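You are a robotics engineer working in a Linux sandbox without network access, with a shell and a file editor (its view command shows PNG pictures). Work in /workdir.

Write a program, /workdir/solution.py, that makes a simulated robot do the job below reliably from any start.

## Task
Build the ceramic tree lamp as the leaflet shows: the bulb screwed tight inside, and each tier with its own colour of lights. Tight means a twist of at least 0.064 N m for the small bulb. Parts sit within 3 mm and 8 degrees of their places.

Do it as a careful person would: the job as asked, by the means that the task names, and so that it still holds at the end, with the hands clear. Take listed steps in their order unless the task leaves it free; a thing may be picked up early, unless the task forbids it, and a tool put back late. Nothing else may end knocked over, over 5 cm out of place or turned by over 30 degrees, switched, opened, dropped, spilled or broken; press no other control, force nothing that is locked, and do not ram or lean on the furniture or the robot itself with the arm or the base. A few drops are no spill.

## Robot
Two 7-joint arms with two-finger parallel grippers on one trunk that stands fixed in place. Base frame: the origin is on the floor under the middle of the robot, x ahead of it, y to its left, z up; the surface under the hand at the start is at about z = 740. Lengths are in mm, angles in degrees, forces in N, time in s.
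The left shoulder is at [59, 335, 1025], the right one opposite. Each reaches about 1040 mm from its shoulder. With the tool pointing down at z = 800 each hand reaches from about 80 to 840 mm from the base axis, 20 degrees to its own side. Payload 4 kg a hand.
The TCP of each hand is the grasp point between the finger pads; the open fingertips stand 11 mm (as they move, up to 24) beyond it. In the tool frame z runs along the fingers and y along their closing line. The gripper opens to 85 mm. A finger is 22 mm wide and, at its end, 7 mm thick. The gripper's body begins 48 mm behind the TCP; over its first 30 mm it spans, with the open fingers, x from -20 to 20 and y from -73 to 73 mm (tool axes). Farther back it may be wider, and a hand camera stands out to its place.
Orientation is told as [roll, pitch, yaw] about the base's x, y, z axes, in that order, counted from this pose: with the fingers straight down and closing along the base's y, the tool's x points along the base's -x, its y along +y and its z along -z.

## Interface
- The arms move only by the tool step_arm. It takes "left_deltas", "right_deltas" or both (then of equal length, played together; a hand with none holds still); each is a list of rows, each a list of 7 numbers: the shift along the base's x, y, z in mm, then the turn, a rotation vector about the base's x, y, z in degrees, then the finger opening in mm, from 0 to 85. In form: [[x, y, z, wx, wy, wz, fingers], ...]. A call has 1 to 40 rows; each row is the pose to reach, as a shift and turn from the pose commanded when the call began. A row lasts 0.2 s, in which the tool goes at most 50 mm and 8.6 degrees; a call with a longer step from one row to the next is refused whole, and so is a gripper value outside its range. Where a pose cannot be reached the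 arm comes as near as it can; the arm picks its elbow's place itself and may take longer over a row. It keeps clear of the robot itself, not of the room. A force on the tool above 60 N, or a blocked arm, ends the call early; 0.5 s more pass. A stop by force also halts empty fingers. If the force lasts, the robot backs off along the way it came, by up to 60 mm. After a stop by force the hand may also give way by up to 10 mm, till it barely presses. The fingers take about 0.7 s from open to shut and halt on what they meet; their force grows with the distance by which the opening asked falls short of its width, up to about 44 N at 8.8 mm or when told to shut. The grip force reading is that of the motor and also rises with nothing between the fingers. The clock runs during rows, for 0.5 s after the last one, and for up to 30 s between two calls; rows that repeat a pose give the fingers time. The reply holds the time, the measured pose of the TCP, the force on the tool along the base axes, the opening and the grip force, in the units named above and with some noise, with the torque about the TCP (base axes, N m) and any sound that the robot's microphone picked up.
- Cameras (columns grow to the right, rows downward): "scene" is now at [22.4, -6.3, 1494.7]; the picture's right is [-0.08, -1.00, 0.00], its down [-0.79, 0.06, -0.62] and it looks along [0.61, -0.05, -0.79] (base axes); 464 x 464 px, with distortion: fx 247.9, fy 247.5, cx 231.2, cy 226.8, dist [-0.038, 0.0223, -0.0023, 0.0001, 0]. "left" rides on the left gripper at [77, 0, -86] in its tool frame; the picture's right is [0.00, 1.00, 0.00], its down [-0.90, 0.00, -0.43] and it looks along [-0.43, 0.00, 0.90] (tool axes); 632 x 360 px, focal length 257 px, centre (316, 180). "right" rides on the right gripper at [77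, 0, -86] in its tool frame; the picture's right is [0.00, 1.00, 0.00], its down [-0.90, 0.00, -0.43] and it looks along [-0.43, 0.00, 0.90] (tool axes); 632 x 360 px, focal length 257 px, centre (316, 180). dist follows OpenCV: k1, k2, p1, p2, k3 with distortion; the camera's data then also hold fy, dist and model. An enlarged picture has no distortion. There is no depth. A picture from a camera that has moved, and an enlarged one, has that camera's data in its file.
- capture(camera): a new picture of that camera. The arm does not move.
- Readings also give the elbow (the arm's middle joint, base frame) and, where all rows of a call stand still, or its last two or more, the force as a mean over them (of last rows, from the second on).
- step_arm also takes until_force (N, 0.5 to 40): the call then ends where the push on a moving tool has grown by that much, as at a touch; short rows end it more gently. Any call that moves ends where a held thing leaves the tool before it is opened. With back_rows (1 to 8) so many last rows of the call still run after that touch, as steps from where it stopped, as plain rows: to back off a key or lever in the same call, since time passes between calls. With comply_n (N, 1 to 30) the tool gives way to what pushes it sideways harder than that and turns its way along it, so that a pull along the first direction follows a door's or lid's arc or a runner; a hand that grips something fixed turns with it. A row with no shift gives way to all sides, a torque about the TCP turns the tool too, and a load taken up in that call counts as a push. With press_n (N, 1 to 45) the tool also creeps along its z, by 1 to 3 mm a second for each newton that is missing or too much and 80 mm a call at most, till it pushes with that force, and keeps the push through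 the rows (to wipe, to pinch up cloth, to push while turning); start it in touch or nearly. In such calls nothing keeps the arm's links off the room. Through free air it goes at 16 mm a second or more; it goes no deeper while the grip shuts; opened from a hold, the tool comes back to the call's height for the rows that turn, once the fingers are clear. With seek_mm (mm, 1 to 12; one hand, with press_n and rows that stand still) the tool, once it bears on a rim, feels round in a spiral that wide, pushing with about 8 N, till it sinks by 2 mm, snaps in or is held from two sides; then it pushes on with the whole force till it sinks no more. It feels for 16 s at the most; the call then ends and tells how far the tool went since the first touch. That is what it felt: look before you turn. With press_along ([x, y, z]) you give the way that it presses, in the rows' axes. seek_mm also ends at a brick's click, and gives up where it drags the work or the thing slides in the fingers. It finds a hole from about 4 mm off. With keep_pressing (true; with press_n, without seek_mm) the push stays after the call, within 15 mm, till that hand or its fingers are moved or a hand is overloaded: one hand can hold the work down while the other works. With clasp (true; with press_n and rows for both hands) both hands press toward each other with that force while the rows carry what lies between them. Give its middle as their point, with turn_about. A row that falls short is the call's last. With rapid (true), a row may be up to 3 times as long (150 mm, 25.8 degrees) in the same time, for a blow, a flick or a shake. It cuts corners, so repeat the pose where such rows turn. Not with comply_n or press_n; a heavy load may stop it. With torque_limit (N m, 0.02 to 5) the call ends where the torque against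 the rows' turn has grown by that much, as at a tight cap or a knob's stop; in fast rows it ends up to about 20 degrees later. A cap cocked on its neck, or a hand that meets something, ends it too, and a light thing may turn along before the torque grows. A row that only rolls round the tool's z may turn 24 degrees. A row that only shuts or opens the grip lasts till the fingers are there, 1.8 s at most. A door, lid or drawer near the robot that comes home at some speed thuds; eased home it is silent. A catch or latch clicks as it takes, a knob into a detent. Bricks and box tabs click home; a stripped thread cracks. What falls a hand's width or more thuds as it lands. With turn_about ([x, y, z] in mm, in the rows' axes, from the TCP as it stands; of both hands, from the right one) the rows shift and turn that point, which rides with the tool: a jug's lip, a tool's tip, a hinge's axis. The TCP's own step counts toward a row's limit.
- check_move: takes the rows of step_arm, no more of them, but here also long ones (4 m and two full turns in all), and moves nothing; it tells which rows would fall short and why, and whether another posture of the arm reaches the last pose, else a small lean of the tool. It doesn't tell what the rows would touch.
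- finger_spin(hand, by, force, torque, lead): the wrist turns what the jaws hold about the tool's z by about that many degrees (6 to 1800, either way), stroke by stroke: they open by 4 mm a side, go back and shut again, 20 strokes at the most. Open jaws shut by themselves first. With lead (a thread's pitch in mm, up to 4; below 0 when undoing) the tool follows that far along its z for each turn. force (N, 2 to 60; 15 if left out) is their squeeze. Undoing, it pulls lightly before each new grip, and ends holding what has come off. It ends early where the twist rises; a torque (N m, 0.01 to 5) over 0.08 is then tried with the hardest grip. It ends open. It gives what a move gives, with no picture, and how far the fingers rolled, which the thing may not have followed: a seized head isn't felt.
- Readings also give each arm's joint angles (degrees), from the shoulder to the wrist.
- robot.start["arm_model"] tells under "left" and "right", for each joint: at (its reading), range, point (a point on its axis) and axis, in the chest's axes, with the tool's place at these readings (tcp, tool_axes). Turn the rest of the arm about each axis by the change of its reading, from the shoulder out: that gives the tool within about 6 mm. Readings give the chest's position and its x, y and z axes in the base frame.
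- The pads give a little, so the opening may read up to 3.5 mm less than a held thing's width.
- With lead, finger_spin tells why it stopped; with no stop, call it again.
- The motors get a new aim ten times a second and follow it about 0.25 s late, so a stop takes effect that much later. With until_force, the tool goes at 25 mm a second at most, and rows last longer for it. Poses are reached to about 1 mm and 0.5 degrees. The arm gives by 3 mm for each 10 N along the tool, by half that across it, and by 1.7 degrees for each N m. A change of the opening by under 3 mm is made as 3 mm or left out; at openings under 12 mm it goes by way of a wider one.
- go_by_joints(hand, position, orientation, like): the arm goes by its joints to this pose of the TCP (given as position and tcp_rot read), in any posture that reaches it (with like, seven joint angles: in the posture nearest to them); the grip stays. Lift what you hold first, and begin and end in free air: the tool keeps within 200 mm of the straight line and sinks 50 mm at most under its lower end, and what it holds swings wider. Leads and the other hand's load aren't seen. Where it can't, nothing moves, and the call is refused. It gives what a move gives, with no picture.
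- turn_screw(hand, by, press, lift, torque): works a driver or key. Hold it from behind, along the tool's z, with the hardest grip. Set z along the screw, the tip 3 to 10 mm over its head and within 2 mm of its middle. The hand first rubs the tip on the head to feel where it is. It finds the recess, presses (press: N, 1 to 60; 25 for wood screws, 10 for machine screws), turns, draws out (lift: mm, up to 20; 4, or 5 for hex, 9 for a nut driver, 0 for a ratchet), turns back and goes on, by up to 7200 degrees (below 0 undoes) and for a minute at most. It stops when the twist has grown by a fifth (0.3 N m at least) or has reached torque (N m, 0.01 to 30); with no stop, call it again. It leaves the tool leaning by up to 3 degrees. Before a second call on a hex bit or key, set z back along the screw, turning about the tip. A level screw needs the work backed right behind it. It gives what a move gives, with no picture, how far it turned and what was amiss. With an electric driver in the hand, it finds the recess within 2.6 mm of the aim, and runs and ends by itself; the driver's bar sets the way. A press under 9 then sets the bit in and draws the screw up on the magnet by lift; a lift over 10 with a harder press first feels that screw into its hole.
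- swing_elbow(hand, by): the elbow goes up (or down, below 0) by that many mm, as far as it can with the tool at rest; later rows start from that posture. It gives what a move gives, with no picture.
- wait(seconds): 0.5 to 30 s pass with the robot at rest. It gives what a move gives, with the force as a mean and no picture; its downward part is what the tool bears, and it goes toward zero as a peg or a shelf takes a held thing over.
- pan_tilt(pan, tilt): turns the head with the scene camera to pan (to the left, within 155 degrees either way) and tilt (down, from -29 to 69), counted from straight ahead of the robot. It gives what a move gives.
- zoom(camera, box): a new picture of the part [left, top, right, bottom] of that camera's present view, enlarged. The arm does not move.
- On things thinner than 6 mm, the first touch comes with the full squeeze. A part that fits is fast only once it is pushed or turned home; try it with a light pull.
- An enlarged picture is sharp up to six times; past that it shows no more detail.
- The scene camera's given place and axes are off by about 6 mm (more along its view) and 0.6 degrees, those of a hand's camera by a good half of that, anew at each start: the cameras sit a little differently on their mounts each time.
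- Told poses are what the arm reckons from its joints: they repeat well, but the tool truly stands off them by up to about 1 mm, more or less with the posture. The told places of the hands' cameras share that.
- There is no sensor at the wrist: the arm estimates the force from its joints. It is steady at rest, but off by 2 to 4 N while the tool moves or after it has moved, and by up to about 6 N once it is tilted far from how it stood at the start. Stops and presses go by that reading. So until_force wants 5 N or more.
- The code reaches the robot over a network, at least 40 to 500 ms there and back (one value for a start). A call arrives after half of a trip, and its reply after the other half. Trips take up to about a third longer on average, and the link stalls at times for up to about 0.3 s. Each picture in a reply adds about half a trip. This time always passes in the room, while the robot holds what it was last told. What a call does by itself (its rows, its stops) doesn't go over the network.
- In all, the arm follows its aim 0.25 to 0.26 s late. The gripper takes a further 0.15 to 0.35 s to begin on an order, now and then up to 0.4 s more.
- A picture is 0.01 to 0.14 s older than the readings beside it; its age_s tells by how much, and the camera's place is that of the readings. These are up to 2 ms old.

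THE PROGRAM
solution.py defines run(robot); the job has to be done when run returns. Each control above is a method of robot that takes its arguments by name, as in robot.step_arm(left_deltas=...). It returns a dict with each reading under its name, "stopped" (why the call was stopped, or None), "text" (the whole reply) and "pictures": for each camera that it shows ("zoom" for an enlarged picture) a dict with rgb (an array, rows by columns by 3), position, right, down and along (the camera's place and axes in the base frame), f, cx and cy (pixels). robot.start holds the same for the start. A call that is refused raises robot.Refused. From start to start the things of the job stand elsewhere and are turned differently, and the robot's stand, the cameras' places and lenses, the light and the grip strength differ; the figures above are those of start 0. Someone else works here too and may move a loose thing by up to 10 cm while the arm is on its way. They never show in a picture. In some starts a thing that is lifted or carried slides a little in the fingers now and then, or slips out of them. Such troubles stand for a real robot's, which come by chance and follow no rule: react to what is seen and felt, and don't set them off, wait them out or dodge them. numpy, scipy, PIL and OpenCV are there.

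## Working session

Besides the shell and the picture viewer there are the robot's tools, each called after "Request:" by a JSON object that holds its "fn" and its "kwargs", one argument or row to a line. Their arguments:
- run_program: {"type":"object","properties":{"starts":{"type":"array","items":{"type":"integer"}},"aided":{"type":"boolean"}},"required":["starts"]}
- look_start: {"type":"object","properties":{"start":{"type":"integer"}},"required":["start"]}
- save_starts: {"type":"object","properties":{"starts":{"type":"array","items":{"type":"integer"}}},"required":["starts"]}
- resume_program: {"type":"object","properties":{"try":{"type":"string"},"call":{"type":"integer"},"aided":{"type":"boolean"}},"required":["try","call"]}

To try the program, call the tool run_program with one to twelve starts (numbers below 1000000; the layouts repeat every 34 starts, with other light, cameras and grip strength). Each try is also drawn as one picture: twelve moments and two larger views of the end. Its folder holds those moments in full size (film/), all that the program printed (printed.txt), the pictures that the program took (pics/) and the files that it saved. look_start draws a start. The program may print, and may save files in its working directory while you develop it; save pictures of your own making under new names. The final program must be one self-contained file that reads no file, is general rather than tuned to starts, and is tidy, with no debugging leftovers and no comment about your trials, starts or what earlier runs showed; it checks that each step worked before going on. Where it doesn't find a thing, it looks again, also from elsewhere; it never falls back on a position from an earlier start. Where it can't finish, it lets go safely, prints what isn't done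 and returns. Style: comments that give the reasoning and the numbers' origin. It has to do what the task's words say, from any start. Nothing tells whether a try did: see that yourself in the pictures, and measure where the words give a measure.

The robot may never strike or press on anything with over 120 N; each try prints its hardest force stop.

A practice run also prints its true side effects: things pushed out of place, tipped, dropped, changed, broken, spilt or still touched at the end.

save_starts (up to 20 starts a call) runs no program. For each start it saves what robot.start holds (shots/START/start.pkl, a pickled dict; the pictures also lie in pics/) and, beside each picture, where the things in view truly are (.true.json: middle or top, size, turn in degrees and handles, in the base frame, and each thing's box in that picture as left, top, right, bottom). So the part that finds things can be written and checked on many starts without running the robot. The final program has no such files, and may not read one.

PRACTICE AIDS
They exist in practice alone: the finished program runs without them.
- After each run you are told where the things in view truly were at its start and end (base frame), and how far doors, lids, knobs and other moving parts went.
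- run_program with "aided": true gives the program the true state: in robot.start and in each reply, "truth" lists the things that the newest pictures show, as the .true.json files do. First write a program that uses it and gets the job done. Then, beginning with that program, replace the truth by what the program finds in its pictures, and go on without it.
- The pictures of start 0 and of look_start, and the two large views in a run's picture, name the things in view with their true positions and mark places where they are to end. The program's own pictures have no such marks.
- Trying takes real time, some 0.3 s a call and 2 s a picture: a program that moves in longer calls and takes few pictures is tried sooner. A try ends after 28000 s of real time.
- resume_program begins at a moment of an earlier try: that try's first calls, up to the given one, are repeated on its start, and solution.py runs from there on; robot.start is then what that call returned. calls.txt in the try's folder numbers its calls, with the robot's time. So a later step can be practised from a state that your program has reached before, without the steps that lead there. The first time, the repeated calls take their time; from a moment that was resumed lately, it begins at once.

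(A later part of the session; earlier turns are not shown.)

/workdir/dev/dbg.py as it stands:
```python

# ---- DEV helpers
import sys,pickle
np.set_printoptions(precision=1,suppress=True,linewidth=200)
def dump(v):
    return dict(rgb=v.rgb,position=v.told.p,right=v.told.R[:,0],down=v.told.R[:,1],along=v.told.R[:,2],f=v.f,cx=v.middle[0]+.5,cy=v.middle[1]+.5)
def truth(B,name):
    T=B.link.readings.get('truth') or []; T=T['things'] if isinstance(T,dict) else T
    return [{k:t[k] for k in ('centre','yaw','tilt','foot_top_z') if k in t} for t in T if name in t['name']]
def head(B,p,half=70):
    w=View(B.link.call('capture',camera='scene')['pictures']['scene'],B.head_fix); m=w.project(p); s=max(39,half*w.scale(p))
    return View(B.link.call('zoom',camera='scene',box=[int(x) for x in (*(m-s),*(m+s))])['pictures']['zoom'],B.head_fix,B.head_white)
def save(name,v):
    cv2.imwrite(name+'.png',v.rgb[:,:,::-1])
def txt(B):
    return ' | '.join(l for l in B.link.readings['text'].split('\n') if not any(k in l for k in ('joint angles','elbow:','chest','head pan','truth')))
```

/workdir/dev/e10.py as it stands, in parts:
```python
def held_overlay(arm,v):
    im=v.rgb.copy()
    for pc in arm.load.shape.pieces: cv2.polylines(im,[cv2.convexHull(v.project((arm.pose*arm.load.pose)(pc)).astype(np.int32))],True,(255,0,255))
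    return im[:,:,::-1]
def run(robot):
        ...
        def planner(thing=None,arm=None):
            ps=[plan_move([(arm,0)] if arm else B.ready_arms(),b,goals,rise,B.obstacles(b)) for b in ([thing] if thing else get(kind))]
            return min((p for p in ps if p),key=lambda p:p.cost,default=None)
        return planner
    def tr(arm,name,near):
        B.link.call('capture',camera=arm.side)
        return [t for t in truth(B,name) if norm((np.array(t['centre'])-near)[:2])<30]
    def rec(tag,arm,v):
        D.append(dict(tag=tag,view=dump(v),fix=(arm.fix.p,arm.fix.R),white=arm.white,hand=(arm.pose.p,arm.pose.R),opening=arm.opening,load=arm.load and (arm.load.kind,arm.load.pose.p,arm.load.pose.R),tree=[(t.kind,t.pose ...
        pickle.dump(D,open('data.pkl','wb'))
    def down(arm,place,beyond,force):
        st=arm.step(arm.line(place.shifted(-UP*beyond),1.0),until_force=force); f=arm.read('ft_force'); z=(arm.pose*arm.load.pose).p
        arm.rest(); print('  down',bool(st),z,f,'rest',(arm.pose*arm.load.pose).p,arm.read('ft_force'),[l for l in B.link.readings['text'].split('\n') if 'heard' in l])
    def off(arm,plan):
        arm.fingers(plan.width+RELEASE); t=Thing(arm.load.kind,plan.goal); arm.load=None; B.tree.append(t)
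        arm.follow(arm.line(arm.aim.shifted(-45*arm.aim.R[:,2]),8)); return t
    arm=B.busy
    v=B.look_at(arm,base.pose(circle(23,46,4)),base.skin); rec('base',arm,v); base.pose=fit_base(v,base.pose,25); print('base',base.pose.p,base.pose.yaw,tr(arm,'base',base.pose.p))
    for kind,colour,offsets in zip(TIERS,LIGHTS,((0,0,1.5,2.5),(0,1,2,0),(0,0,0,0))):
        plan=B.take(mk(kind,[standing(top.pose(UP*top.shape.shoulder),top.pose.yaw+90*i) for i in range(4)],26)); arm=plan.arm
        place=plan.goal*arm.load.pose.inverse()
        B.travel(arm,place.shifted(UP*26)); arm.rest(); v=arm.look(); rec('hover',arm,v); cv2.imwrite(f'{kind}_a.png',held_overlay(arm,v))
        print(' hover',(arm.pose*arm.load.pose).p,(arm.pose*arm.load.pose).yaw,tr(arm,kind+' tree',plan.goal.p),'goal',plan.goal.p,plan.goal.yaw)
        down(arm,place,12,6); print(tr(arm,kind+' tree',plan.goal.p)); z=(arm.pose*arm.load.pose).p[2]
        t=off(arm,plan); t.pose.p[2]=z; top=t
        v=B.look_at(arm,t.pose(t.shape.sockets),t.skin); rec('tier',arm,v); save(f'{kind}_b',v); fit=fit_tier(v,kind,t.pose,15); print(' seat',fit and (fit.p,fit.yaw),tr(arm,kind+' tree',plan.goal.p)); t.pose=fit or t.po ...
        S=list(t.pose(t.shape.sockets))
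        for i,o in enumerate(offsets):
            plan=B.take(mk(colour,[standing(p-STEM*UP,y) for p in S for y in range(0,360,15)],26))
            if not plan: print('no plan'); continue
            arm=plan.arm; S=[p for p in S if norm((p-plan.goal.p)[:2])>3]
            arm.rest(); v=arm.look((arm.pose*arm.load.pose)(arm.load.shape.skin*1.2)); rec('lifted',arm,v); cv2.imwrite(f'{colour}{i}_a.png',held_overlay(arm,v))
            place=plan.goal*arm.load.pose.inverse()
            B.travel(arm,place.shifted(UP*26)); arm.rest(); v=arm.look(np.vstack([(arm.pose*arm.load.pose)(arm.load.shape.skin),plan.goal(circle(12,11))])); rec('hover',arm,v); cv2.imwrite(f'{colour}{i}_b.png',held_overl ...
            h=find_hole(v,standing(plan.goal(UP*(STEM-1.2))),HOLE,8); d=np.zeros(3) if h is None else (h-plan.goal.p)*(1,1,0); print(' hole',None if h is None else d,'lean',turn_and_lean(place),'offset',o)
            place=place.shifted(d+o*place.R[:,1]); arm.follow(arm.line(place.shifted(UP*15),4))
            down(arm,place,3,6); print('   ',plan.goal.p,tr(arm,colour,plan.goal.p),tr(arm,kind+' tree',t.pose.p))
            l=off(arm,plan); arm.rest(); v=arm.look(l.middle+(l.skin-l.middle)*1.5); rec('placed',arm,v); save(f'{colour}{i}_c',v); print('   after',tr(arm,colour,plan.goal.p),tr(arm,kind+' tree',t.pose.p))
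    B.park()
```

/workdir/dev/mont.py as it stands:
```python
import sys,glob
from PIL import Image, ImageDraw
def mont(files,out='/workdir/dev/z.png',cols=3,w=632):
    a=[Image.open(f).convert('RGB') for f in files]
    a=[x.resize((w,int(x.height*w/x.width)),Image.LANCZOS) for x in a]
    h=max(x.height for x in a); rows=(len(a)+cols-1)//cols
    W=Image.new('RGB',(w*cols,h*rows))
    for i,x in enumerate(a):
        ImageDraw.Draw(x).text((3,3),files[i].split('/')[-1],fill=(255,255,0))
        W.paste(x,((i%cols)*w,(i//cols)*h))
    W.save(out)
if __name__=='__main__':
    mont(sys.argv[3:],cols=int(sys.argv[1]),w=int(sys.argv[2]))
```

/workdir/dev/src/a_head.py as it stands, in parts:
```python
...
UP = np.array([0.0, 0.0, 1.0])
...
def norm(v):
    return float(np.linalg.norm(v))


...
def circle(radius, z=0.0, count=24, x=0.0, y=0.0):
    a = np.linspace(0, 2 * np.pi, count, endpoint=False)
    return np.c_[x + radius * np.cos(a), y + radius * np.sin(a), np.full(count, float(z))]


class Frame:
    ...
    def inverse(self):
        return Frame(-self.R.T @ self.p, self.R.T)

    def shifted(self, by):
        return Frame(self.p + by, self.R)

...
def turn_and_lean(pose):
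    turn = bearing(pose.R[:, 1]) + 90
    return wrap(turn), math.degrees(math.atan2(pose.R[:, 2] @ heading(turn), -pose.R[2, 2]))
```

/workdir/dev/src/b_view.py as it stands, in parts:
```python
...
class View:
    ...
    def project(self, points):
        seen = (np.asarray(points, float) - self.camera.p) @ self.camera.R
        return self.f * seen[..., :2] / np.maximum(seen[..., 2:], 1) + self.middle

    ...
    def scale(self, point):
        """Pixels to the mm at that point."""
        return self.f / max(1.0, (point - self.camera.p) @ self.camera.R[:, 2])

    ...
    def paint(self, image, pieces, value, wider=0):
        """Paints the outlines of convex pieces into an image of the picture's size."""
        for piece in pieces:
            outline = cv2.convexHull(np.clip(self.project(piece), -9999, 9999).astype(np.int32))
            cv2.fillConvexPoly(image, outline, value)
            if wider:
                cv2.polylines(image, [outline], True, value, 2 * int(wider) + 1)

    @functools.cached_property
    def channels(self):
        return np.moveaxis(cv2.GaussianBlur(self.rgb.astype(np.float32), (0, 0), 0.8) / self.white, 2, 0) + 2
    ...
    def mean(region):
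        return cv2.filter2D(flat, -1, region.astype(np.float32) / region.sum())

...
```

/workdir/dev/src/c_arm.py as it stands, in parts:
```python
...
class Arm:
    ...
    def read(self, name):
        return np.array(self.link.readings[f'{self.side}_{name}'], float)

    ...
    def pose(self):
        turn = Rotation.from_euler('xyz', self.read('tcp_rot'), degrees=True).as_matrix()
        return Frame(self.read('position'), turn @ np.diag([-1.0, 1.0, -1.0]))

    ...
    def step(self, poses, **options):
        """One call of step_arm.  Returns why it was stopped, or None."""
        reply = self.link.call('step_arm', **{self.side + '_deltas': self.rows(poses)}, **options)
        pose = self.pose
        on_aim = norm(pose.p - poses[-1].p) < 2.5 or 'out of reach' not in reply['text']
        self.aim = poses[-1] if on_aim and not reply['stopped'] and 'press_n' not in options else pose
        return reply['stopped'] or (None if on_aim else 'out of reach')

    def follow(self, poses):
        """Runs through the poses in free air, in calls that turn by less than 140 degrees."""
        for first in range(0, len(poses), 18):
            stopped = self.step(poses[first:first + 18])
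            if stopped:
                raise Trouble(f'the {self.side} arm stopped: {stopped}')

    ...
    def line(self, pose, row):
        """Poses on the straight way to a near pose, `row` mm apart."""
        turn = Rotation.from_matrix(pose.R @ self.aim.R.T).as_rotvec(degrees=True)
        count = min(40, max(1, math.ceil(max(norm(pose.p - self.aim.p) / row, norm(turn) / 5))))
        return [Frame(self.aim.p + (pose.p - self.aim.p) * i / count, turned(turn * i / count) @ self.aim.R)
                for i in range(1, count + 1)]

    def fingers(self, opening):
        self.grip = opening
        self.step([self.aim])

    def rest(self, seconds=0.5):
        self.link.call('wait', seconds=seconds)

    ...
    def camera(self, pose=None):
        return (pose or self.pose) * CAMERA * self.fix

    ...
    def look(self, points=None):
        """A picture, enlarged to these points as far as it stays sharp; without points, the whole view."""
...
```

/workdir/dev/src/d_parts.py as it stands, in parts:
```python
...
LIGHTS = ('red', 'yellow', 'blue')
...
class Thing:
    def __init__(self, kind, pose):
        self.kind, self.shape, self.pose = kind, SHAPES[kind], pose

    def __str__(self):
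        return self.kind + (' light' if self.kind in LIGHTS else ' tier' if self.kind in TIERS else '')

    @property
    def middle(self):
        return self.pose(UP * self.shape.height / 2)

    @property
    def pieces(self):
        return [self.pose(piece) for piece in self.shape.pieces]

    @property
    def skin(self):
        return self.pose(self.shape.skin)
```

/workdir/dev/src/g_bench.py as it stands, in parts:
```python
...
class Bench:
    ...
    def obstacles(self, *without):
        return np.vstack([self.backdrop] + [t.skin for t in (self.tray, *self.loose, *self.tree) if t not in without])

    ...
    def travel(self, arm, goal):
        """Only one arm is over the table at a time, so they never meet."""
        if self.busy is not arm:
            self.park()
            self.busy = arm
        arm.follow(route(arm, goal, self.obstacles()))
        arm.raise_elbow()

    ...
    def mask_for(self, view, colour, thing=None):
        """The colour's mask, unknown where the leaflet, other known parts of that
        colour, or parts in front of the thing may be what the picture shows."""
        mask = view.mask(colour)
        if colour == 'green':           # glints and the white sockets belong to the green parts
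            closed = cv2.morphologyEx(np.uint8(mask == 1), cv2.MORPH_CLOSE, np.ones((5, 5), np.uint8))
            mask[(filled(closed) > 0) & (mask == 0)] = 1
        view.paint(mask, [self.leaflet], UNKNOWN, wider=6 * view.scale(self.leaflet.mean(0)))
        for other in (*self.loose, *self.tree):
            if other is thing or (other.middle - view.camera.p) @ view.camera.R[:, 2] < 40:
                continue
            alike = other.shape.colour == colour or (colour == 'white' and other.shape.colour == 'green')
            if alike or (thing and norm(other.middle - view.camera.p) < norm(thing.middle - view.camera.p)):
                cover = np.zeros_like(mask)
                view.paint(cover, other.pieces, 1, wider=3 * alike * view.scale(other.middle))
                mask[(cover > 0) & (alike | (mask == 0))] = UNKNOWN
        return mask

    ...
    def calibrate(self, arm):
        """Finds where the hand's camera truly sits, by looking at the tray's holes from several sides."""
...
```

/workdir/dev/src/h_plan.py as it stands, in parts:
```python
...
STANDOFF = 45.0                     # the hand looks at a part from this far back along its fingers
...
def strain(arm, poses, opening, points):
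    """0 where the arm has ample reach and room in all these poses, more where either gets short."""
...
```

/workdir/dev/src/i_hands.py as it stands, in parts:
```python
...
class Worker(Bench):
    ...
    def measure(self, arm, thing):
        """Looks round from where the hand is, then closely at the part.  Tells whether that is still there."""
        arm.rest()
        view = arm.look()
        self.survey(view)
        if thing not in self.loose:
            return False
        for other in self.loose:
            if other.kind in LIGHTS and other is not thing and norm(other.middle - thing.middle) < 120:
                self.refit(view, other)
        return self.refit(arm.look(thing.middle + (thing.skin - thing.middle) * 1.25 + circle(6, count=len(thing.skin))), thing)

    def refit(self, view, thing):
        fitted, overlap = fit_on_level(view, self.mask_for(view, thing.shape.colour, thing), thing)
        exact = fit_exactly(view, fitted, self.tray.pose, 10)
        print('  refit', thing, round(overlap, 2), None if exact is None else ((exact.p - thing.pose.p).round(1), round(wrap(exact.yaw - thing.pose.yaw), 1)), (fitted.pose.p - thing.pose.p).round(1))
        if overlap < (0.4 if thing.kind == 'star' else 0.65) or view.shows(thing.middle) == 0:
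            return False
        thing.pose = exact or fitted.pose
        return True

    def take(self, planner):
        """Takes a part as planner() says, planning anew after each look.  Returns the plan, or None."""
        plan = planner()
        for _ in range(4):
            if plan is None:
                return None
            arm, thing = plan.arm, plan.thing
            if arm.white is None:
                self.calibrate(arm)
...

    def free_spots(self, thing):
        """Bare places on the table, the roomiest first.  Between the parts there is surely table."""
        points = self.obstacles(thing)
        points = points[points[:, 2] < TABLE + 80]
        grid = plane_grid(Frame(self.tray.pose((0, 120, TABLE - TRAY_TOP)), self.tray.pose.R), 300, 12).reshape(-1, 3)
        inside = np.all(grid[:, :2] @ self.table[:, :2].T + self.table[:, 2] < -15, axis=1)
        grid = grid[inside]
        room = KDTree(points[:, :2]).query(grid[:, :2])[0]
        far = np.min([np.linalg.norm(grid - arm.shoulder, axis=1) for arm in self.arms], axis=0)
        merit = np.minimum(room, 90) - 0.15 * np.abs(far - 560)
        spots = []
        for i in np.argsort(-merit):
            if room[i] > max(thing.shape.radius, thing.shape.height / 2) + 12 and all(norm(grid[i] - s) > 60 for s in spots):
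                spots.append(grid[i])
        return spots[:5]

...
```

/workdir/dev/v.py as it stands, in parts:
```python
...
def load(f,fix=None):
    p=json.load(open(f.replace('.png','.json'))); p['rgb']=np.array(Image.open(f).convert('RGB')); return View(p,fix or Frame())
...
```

View /workdir/dev/z.png

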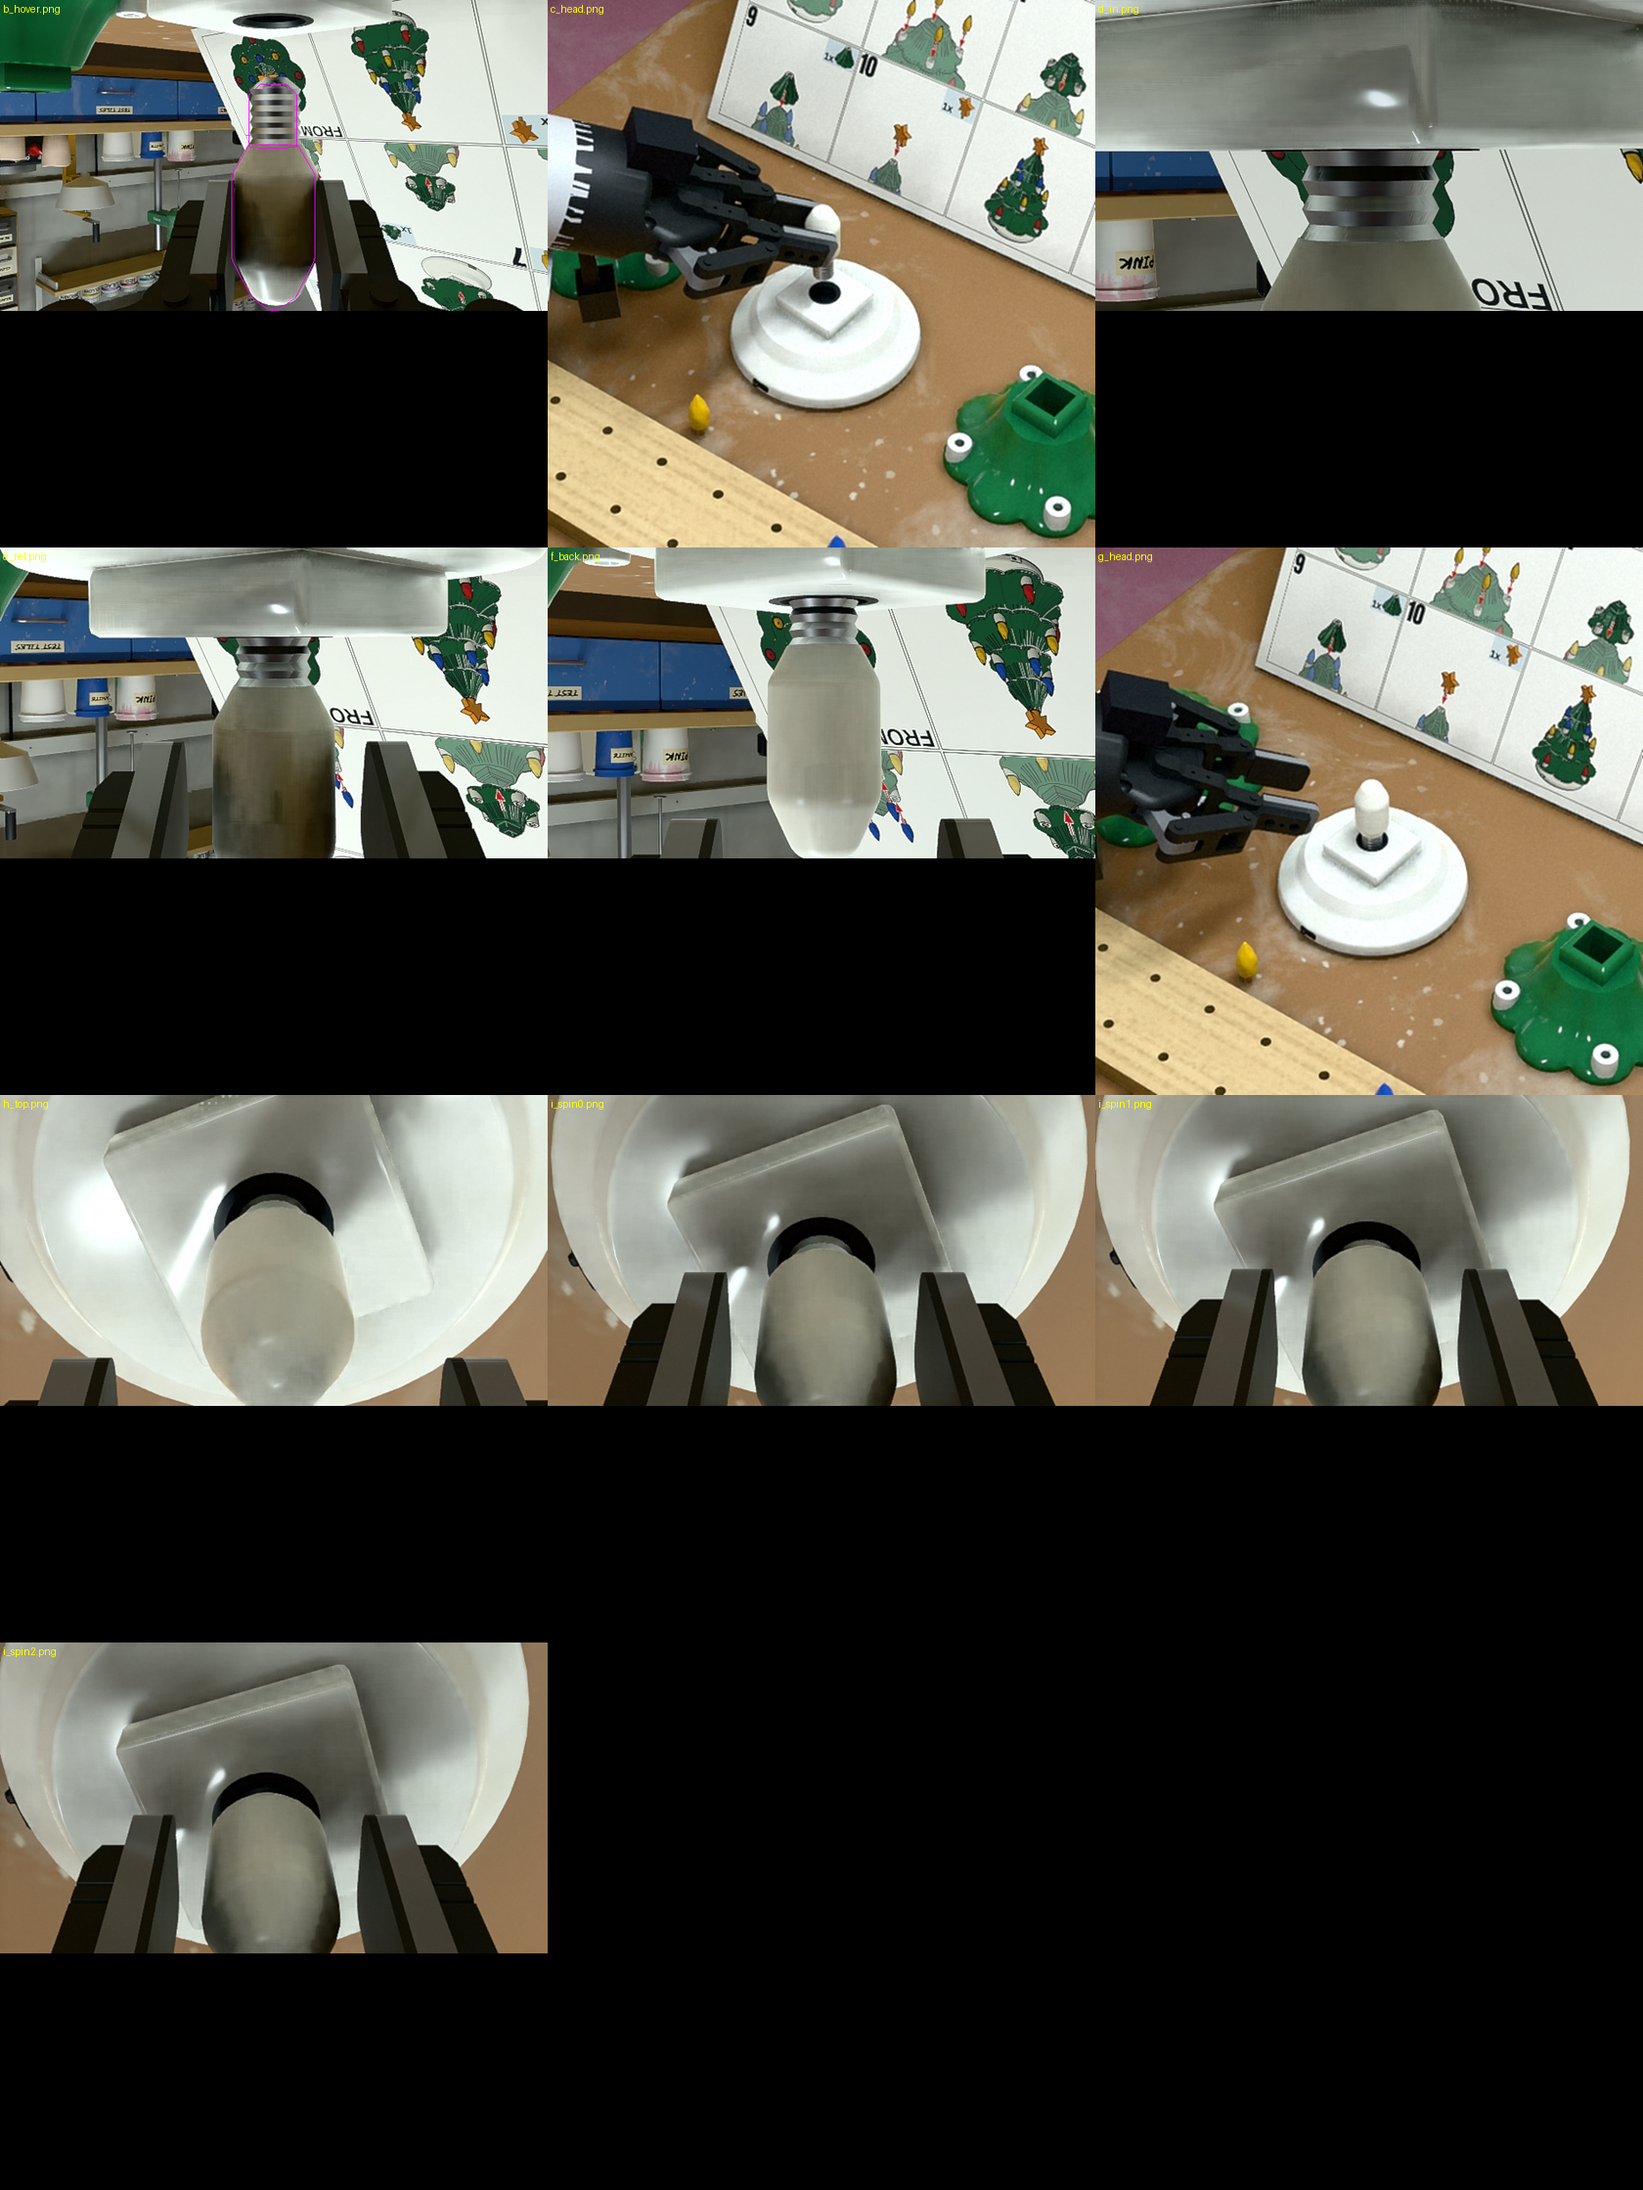

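```bash
cd /workdir/runs/019_start9 && grep -v '{' log.txt | cut -c1-110 | tail -42; ls pics/*_zoom.png | tail -32 | tr '\n' ' '; cd ../../dev; rm z.png; python3 mont.py 4 420 $(ls ../runs/019_start9/pics/*_zoom.png | tail -28)
```

```text
  refit medium tier 0.86 (array([-0.2,  0.2,  0. ]), 0.0) [-1.5 -0.8  0. ]
take medium tier right 0.1 [46.  0.] [ 506.  -254.4  811.8]
  gripped 31.9 28.8 [ 0.5  0.5 -0.7] [ 0.4  0.6 -0.8] [ 0.1 -0.2  1.4]
  lifted 31.9 
  down True [ 606.  -112.2  821.9] [0.8 0.6 1.6] rest [ 606.  -112.1  821.9] [0.9 0.7 1.4] []
  refit yellow light 0.89 (array([-1.6,  0.1,  0. ]), 0.0) [-1.6  0.1  0. ]
  refit blue light 0.89 (array([-1.6,  0.8,  0. ]), 0.0) [-1.6  0.8  0. ]
  refit yellow light 0.9 (array([-0., -0.,  0.]), 0.0) [-0. -0.  0.]
  refit yellow light 0.9 (array([-2.1, -0. ,  0. ]), 0.0) [-2.1 -0.   0. ]
  refit yellow light 0.0 (array([0., 0., 0.]), 0.0) [0. 0. 0.]
  refit blue light 0.0 (array([0., 0., 0.]), 0.0) [0. 0. 0.]
  refit yellow light 0.0 (array([0., 0., 0.]), 0.0) [0. 0. 0.]
  refit yellow light 0.0 (array([0., 0., 0.]), 0.0) [0. 0. 0.]
no plan
  refit yellow light 0.93 (array([ 1.2, -0.8,  0. ]), 0.0) [ 1.2 -0.8  0. ]
  refit blue light 0.0 (array([0., 0., 0.]), 0.0) [0. 0. 0.]
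  refit yellow light 0.82 (array([ 2.1, -0.6,  0. ]), 0.0) [ 2.1 -0.6  0. ]
take yellow light right 0.9 [45.  0.] [382.1 -40.8 780.2]
  gripped 12.7 29.0 [-0.1  0.1  0.1] [-0.1  0.1  0. ] [-0.4  0.9  0.2]
  lifted 12.7 
 hole [-0.6 -0.5  0. ] lean (89.9001745330138, 0.1000003046169558) offset 1
  down False [602.8 -60.5 830.8] [-0.2 -1.1  4.1] rest [602.8 -60.5 830.8] [ 0.  -0.9  4.1] []
  refit yellow light 0.84 (array([ 0.2, -0.3,  0. ]), 0.0) [ 0.2 -0.3  0. ]
  refit blue light 0.89 (array([ 0.1, -0.3,  0. ]), 0.0) [ 0.1 -0.3  0. ]
  refit yellow light 0.9 (array([-1. ,  0.6,  0. ]), 0.0) [-1.   0.6  0. ]
  refit yellow light 0.85 (array([ 0.7, -0.9,  0. ]), 0.0) [ 0.7 -0.9  0. ]
  refit blue light 0.91 (array([ 1.3, -1.1,  0. ]), 0.0) [ 1.3 -1.1  0. ]
  refit yellow light 0.86 (array([ 0.5, -0.8,  0. ]), 0.0) [ 0.5 -0.8  0. ]
  refit yellow light 0.85 (array([-0.9,  1.1,  0. ]), 0.0) [-0.9  1.1  0. ]
  refit blue light 0.9 (array([-1.4,  1.2,  0. ]), 0.0) [-1.4  1.2  0. ]
  refit yellow light 0.9 (array([-0.8,  0.9,  0. ]), 0.0) [-0.8  0.9  0. ]
  refit yellow light 0.0 (array([0., 0., 0.]), 0.0) [0. 0. 0.]
  refit blue light 0.0 (array([0., 0., 0.]), 0.0) [0. 0. 0.]
  refit yellow light 0.0 (array([0., 0., 0.]), 0.0) [0. 0. 0.]
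no plan
  refit yellow light 0.0 (array([0., 0., 0.]), 0.0) [0. 0. 0.]
  refit blue light 0.0 (array([0., 0., 0.]), 0.0) [0. 0. 0.]
  refit yellow light 0.0 (array([0., 0., 0.]), 0.0) [0. 0. 0.]
no plan
  refit red light 0.0 (array([0., 0., 0.]), 0.0) [0. 0. 0.]
  refit blue light 0.0 (array([0., 0., 0.]), 0.0) [0. 0. 0.]
  refit small tier 0.0 (array([ 1.2, -0.7,  0. ]), -0.0) [0. 0. 0.]
pics/087_zoom.png pics/090_zoom.png pics/091_zoom.png pics/094_zoom.png pics/095_zoom.png pics/098_zoom.png pics/099_zoom.png pics/102_zoom.png pics/103_zoom.png pics/111_zoom.png pics/121_zoom.png pics/126_zoom.png pics/127_zoom.png pics/130_zoom.png pics/131_zoom.png pics/135_zoom.png pics/136_zoom.png pics/142_zoom.png pics/146_zoom.png pics/156_zoom.png pics/162_zoom.png pics/163_zoom.png pics/168_zoom.png pics/169_zoom.png pics/174_zoom.png pics/175_zoom.png pics/178_zoom.png pics/179_zoom.png pics/181_zoom.png pics/182_zoom.png pics/186_zoom.png pics/187_zoom.png 
```

View /workdir/dev/z.png

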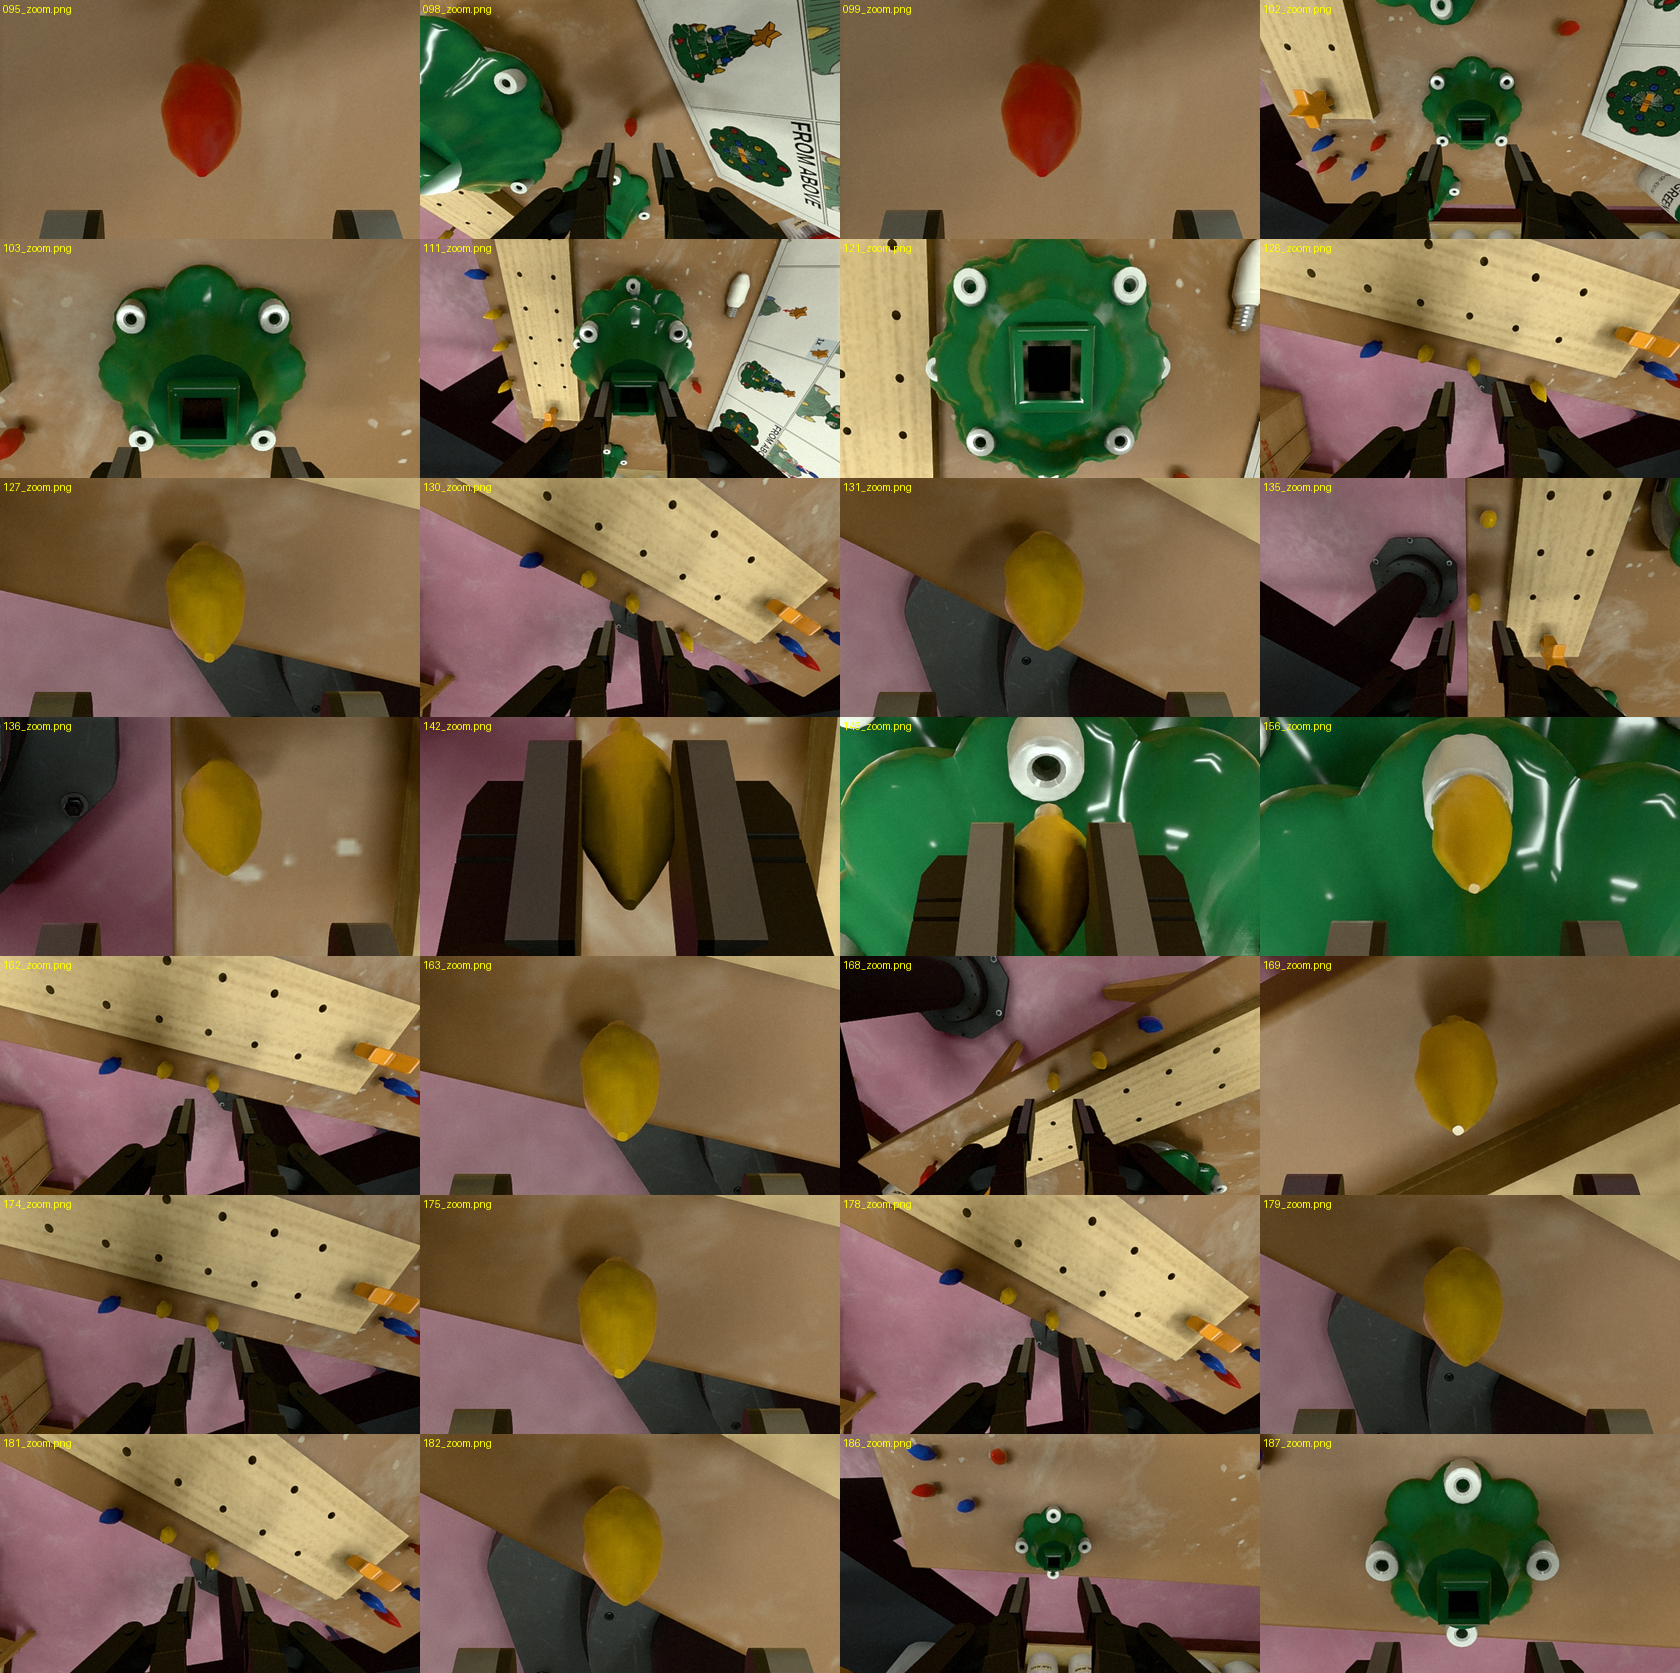

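```bash
cd /workdir && python3 - <<'E'
p='dev/src/b_view.py'; s=open(p).read()
old=s[s.index("        for piece in pieces:\n            outline = cv2.convexHull(np.clip"):s.index("            cv2.fillConvexPoly(image, outline, value)")]
s=s.replace(old,'''        for piece in pieces:
            ahead = (piece - self.camera.p) @ self.camera.R[:, 2] - 25      # what is nearer than 25 is cut off
            if ahead.max() <= 0:
                continue
            cuts = [(piece[i] * ahead[j] - piece[j] * ahead[i]) / (ahead[j] - ahead[i])
                    for i in np.flatnonzero(ahead <= 0) for j in np.flatnonzero(ahead > 0)]
            outline = cv2.convexHull(self.project(np.vstack([piece[ahead > 0], *cuts])).astype(np.int32))
''')
open(p,'w').write(s)
p='dev/src/g_bench.py'; s=open(p).read()
s=s.replace("wider=6 * view.scale(self.leaflet.mean(0)))","wider=0.01 * view.f)")
open(p,'w').write(s)

p='dev/src/i_hands.py'; s=open(p).read()
a=s.index("    def take(self, planner)"); b=s.index("    def free_spots")
s=s[:a]+'''    def take(self, plan):
        """Goes to the part, measures it and takes it.  Tells whether the hand then holds it."""
        arm, thing = plan.arm, plan.thing
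        hand = thing.pose.inverse() * plan.grasp
        if arm.white is None:
            self.calibrate(arm)
        arm.grip = plan.width + plan.spread
        self.travel(arm, plan.grasp.shifted(-STANDOFF * plan.grasp.R[:, 2]))
        if not self.measure(arm, thing):
            return False
        grasp = thing.pose * hand
        back = -grasp.R[:, 2]
        if norm(grasp.p - plan.grasp.p) > 12 or norm(grasp.R - plan.grasp.R) > 0.3 or strain(
                arm, [grasp, grasp.shifted(20 * back)], arm.grip, self.obstacles(thing)) == math.inf:
            return False
        print('take', thing, arm.side, round(plan.cost, 1), np.round(turn_and_lean(grasp)), grasp.p.round(1))
        arm.follow(arm.line(grasp.shifted(0.8 * STANDOFF * back), 10))
        if arm.step(arm.line(grasp.shifted(8 * back), 5) + [grasp.shifted(k * back) for k in (5, 2.5, 0)], until_force=10):
            arm.follow(arm.line(arm.aim.shifted(STANDOFF * back), 12))
            return False
        arm.fingers(0.0)
        print('  gripped', arm.opening, arm.read('grasp_force'), (arm.pose.p - grasp.p).round(1), arm.read('ft_force'))
        self.loose.remove(thing)
        arm.load = Thing(thing.kind, arm.pose.inverse() * thing.pose)
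        self.hook('gripped', arm)
        arm.step(arm.line(arm.aim.shifted(30 * UP), 8))
        print('  lifted', arm.opening, self.link.readings['stopped'])
        return True

'''+s[b:]
s=s.replace("if other.kind in LIGHTS and other is not thing and norm(other.middle - thing.middle) < 120:","if other.kind in LIGHTS and norm(other.middle - thing.middle) < 120:")
s=s.replace("return self.refit(arm.look(thing.middle + (thing.skin - thing.middle) * 1.25 + circle(6, count=len(thing.skin))), thing)","return self.refit(arm.look(thing.surroundings), thing, True)")
s=s.replace("def refit(self, view, thing):","def refit(self, view, thing, loud=False):").replace("        print('  refit'","        if loud: print('  refit'")
open(p,'w').write(s)
p='dev/src/d_parts.py'; s=open(p).read()
s+='''
    @property
    def surroundings(self):
        """Points that frame the thing with some room to spare."""
        return np.vstack([self.skin + offset for offset in 8 * np.vstack([np.eye(3), -np.eye(3)])])
'''
open(p,'w').write(s)

p='dev/e10.py'; s=open(p).read()
s=s.replace('''    def tr(arm''','''    def take(planner):
        for _ in range(3):
            p=planner()
            if p and B.take(p): return p
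    def tr(arm''').replace("B.take(mk","take(mk")
s=s.replace('''            arm.rest(); v=arm.look((arm.pose*arm.load.pose)(arm.load.shape.skin*1.2)); rec('lifted',arm,v); cv2.imwrite(f'{colour}{i}_a.png',held_overlay(arm,v))
''','''            B.hook('lifted',arm)
''')
s=s.replace('''    def down(''','''    def hook(tag,arm):
        arm.rest(); v=arm.look(Thing(arm.load.kind,arm.pose*arm.load.pose).surroundings); rec(tag,arm,v)
    B.hook=hook
    def down(''')
s=s.replace("v=arm.look(np.vstack([(arm.pose*arm.load.pose)(arm.load.shape.skin),plan.goal(circle(12,11))]))","v=arm.look(np.vstack([Thing(colour,arm.pose*arm.load.pose).surroundings,plan.goal(circle(12,11))]))")
s=s.replace("down(arm,place,3,6)","down(arm,place,6,8)")
open(p,'w').write(s)
E
dev/build.sh dev/dbg.py dev/e10.py
```

```text
(no output)
```

Request:
{"fn": "run_program", "kwargs": {
  "starts": [9,11,2,1],
  "aided": true
}}

```text
start 9: the program ran to its end; ended at 595 s after 421 calls; force stops 0; side effects: none; picture: runs/020_start9/film.png
truly, at the start (base frame, mm): lamp base middle [605.0, -112.0, 763.0], turned -130.0 degrees; large tree tier middle [776.0, -4.0, 770.0], turned -140.0 degrees; red twist light middle [654.0, 146.0, 758.0], turned -139.0 degrees; red twist light middle [631.0, -253.0, 758.0], turned 46.0 degrees; red twist light middle [395.0, -200.0, 758.0], turned -83.0 degrees; medium tree tier middle [506.0, -254.0, 769.0], turned -134.0 degrees; yellow twist light middle [442.0, 6.0, 758.0], turned 162.0 degrees; yellow twist light middle [477.0, 39.0, 758.0], turned -104.0 degrees; yellow twist light middle [383.0, -40.0, 758.0], turned -44.0 degrees; yellow twist light middle [828.0, 94.0, 758.0], turned 140.0 degrees; small tree tier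 middle [374.0, -302.0, 768.0], turned -131.0 degrees; blue twist light middle [668.0, 216.0, 758.0], turned -59.0 degrees; blue twist light middle [507.0, 80.0, 758.0], turned -29.0 degrees; tree tip middle [710.0, 121.0, 761.0], turned -145.0 degrees; star middle [403.0, -130.0, 774.0], turned -135.0 degrees; small bulb middle [750.0, -164.0, 751.0], turned -135.0 degrees
truly, at the end (base frame, mm): lamp base middle [605.0, -112.0, 763.0], turned -130.0 degrees; large tree tier middle [605.0, -112.0, 804.0], turned 139.0 degrees; red twist light middle [552.0, -67.0, 801.0], turned 19.0 degrees; red twist light middle [560.0, -165.0, 801.0], turned -103.0 degrees; medium tree tier middle [605.0, -113.0, 851.0], turned -131.0 degrees; yellow twist light middle [657.0, -109.0, 849.0], turned -163.0 degrees; yellow twist light middle [597.0, -72.0, 852.0], turned -13.0 degrees; yellow twist light middle [454.0, -324.0, 746.0], turned -40.0 degrees; small tree tier middle [605.0, -113.0, 896.0], turned -132.0 degrees; blue twist light middle [582.0, -140.0, 895.0], turned -60.0 degrees; blue twist light middle [632.0, -137.0, 895.0], turned -119.0 degrees; blue twist light middle [579.0, -89.0, 895.0], turned 94.0 degrees; blue twist light middle [630.0, -86.0, 895.0], turned 43.0 degrees; star middle [403.0, -130.0, 774.0], turned -135.0 degrees

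start 11: the program ran to its end; ended at 643 s after 403 calls; force stops 0; side effects: none; picture: runs/020_start11/film.png
truly, at the start (base frame, mm): lamp base middle [468.0, 267.0, 763.0], turned -92.0 degrees; large tree tier middle [523.0, 443.0, 770.0], turned -86.0 degrees; red twist light middle [466.0, 553.0, 758.0], turned 128.0 degrees; red twist light middle [597.0, 262.0, 758.0], turned 147.0 degrees; red twist light middle [258.0, 43.0, 758.0], turned -44.0 degrees; medium tree tier middle [497.0, 101.0, 769.0], turned -6.0 degrees; yellow twist light middle [398.0, 373.0, 758.0], turned -103.0 degrees; yellow twist light middle [247.0, 88.0, 758.0], turned 113.0 degrees; yellow twist light middle [255.0, 200.0, 758.0], turned 90.0 degrees; small tree tier middle [351.0, -4.0, 768.0], turned -84.0 degrees; blue twist light middle [261.0, 480.0, 758.0], turned 116.0 degrees; blue twist light middle [290.0, -85.0, 758.0], turned 28.0 degrees; blue twist light middle [584.0, 213.0, 758.0], turned -156.0 degrees; blue twist light middle [439.0, -11.0, 758.0], turned -90.0 degrees; tree tip middle [374.0, 565.0, 761.0], turned 11.0 degrees; star middle [327.0, 93.0, 774.0], turned -90.0 degrees
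truly, at the end (base frame, mm): large tree tier middle [468.0, 268.0, 804.0], turned -92.0 degrees; red twist light middle [398.0, 270.0, 801.0], turned 114.0 degrees; red twist light middle [538.0, 266.0, 801.0], turned -152.0 degrees; red twist light middle [466.0, 198.0, 801.0], turned 121.0 degrees; medium tree tier middle [467.0, 268.0, 851.0], turned -2.0 degrees; yellow twist light middle [430.0, 233.0, 849.0], turned -42.0 degrees; yellow twist light middle [503.0, 230.0, 849.0], turned 129.0 degrees; small tree tier middle [467.0, 268.0, 896.0], turned -92.0 degrees; blue twist light middle [466.0, 231.0, 895.0], turned -5.0 degrees; blue twist light middle [503.0, 266.0, 895.0], turned 87.0 degrees; blue twist light middle [469.0, 304.0, 895.0], turned -52.0 degrees; blue twist light middle [431.0, 270.0, 895.0], turned -43.0 degrees; star middle [327.0, 93.0, 774.0], turned -90.0 degrees

start 2: the program ran to its end; ended at 648 s after 443 calls; force stops 0; side effects: none; picture: runs/020_start2/film.png
truly, at the start (base frame, mm): lamp base middle [689.0, -187.0, 763.0], turned -135.0 degrees; large tree tier middle [852.0, -88.0, 770.0], turned -134.0 degrees; red twist light middle [775.0, 142.0, 758.0], turned 101.0 degrees; red twist light middle [474.0, -91.0, 758.0], turned 55.0 degrees; red twist light middle [352.0, -287.0, 758.0], turned 6.0 degrees; red twist light middle [807.0, -198.0, 758.0], turned -80.0 degrees; medium tree tier middle [573.0, -301.0, 769.0], turned -127.0 degrees; yellow twist light middle [729.0, -287.0, 758.0], turned 75.0 degrees; yellow twist light middle [624.0, 49.0, 758.0], turned 87.0 degrees; yellow twist light middle [587.0, -173.0, 758.0], turned 114.0 degrees; yellow twist light middle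 [540.0, -28.0, 758.0], turned 155.0 degrees; small tree tier middle [433.0, -356.0, 768.0], turned -64.0 degrees; blue twist light middle [577.0, 11.0, 758.0], turned -101.0 degrees; blue twist light middle [366.0, -223.0, 758.0], turned -53.0 degrees; blue twist light middle [428.0, -247.0, 758.0], turned 85.0 degrees; blue twist light middle [389.0, -203.0, 758.0], turned -74.0 degrees
truly, at the end (base frame, mm): lamp base middle [690.0, -187.0, 763.0], turned -135.0 degrees; large tree tier middle [689.0, -188.0, 804.0], turned -135.0 degrees; red twist light middle [640.0, -138.0, 801.0], turned 176.0 degrees; red twist light middle [640.0, -237.0, 801.0], turned -137.0 degrees; medium tree tier middle [689.0, -187.0, 851.0], turned -135.0 degrees; yellow twist light middle [690.0, -135.0, 849.0], turned -167.0 degrees; yellow twist light middle [742.0, -187.0, 849.0], turned 158.0 degrees; small tree tier middle [689.0, -186.0, 896.0], turned -135.0 degrees; blue twist light middle [715.0, -160.0, 895.0], turned -23.0 degrees; blue twist light middle [715.0, -211.0, 895.0], turned 25.0 degrees; blue twist light middle [664.0, -211.0, 895.0], turned -46.0 degrees; star middle [474.0, -201.0, 774.0], turned -135.0 degrees; small bulb middle [681.0, 105.0, 751.0], turned -127.0 degrees

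start 1: the program ran to its end; ended at 723 s after 382 calls; force stops 0; side effects: none; picture: runs/020_start1/film.png
truly, at the start (base frame, mm): lamp base middle [721.0, -227.0, 763.0], turned -39.0 degrees; large tree tier middle [865.0, -80.0, 770.0], turned 42.0 degrees; red twist light middle [694.0, 72.0, 758.0], turned -16.0 degrees; red twist light middle [508.0, -63.0, 758.0], turned 168.0 degrees; red twist light middle [455.0, -136.0, 758.0], turned -176.0 degrees; red twist light middle [627.0, -176.0, 758.0], turned -147.0 degrees; medium tree tier middle [556.0, -350.0, 769.0], turned 148.0 degrees; yellow twist light middle [546.0, -18.0, 758.0], turned 104.0 degrees; yellow twist light middle [392.0, -179.0, 758.0], turned -74.0 degrees; yellow twist light middle [585.0, -8.0, 758.0], turned -23.0 degrees; yellow twist light middle [616.0, -258.0, 758.0], turned 114.0 degrees; small tree tier middle [358.0, -308.0, 768.0], turned -134.0 degrees; blue twist light middle [689.0, 124.0, 758.0], turned 21.0 degrees; blue twist light middle [331.0, -238.0, 758.0], turned 65.0 degrees; blue twist light middle [754.0, 106.0, 758.0], turned -158.0 degrees; blue twist light middle [494.0, -430.0, 758.0], turned 144.0 degrees
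truly, at the end (base frame, mm): lamp base middle [720.0, -226.0, 763.0], turned -39.0 degrees; red twist light middle [676.0, -280.0, 801.0], turned -122.0 degrees; red twist light middle [774.0, -269.0, 801.0], turned -165.0 degrees; medium tree tier middle [719.0, -226.0, 851.0], turned 141.0 degrees; yellow twist light middle [725.0, -278.0, 849.0], turned 164.0 degrees; yellow twist light middle [713.0, -175.0, 849.0], turned 18.0 degrees; yellow twist light middle [428.0, -288.0, 746.0], turned 89.0 degrees; small tree tier middle [719.0, -226.0, 896.0], turned -128.0 degrees; blue twist light middle [689.0, 124.0, 758.0], turned 21.0 degrees; blue twist light middle [696.0, -255.0, 895.0], turned -87.0 degrees; blue twist light middle [690.0, -203.0, 895.0], turned -78.0 degrees; star middle [438.0, -236.0, 774.0], turned -135.0 degrees; small bulb middle [687.0, -114.0, 751.0], turned 56.0 degrees
```

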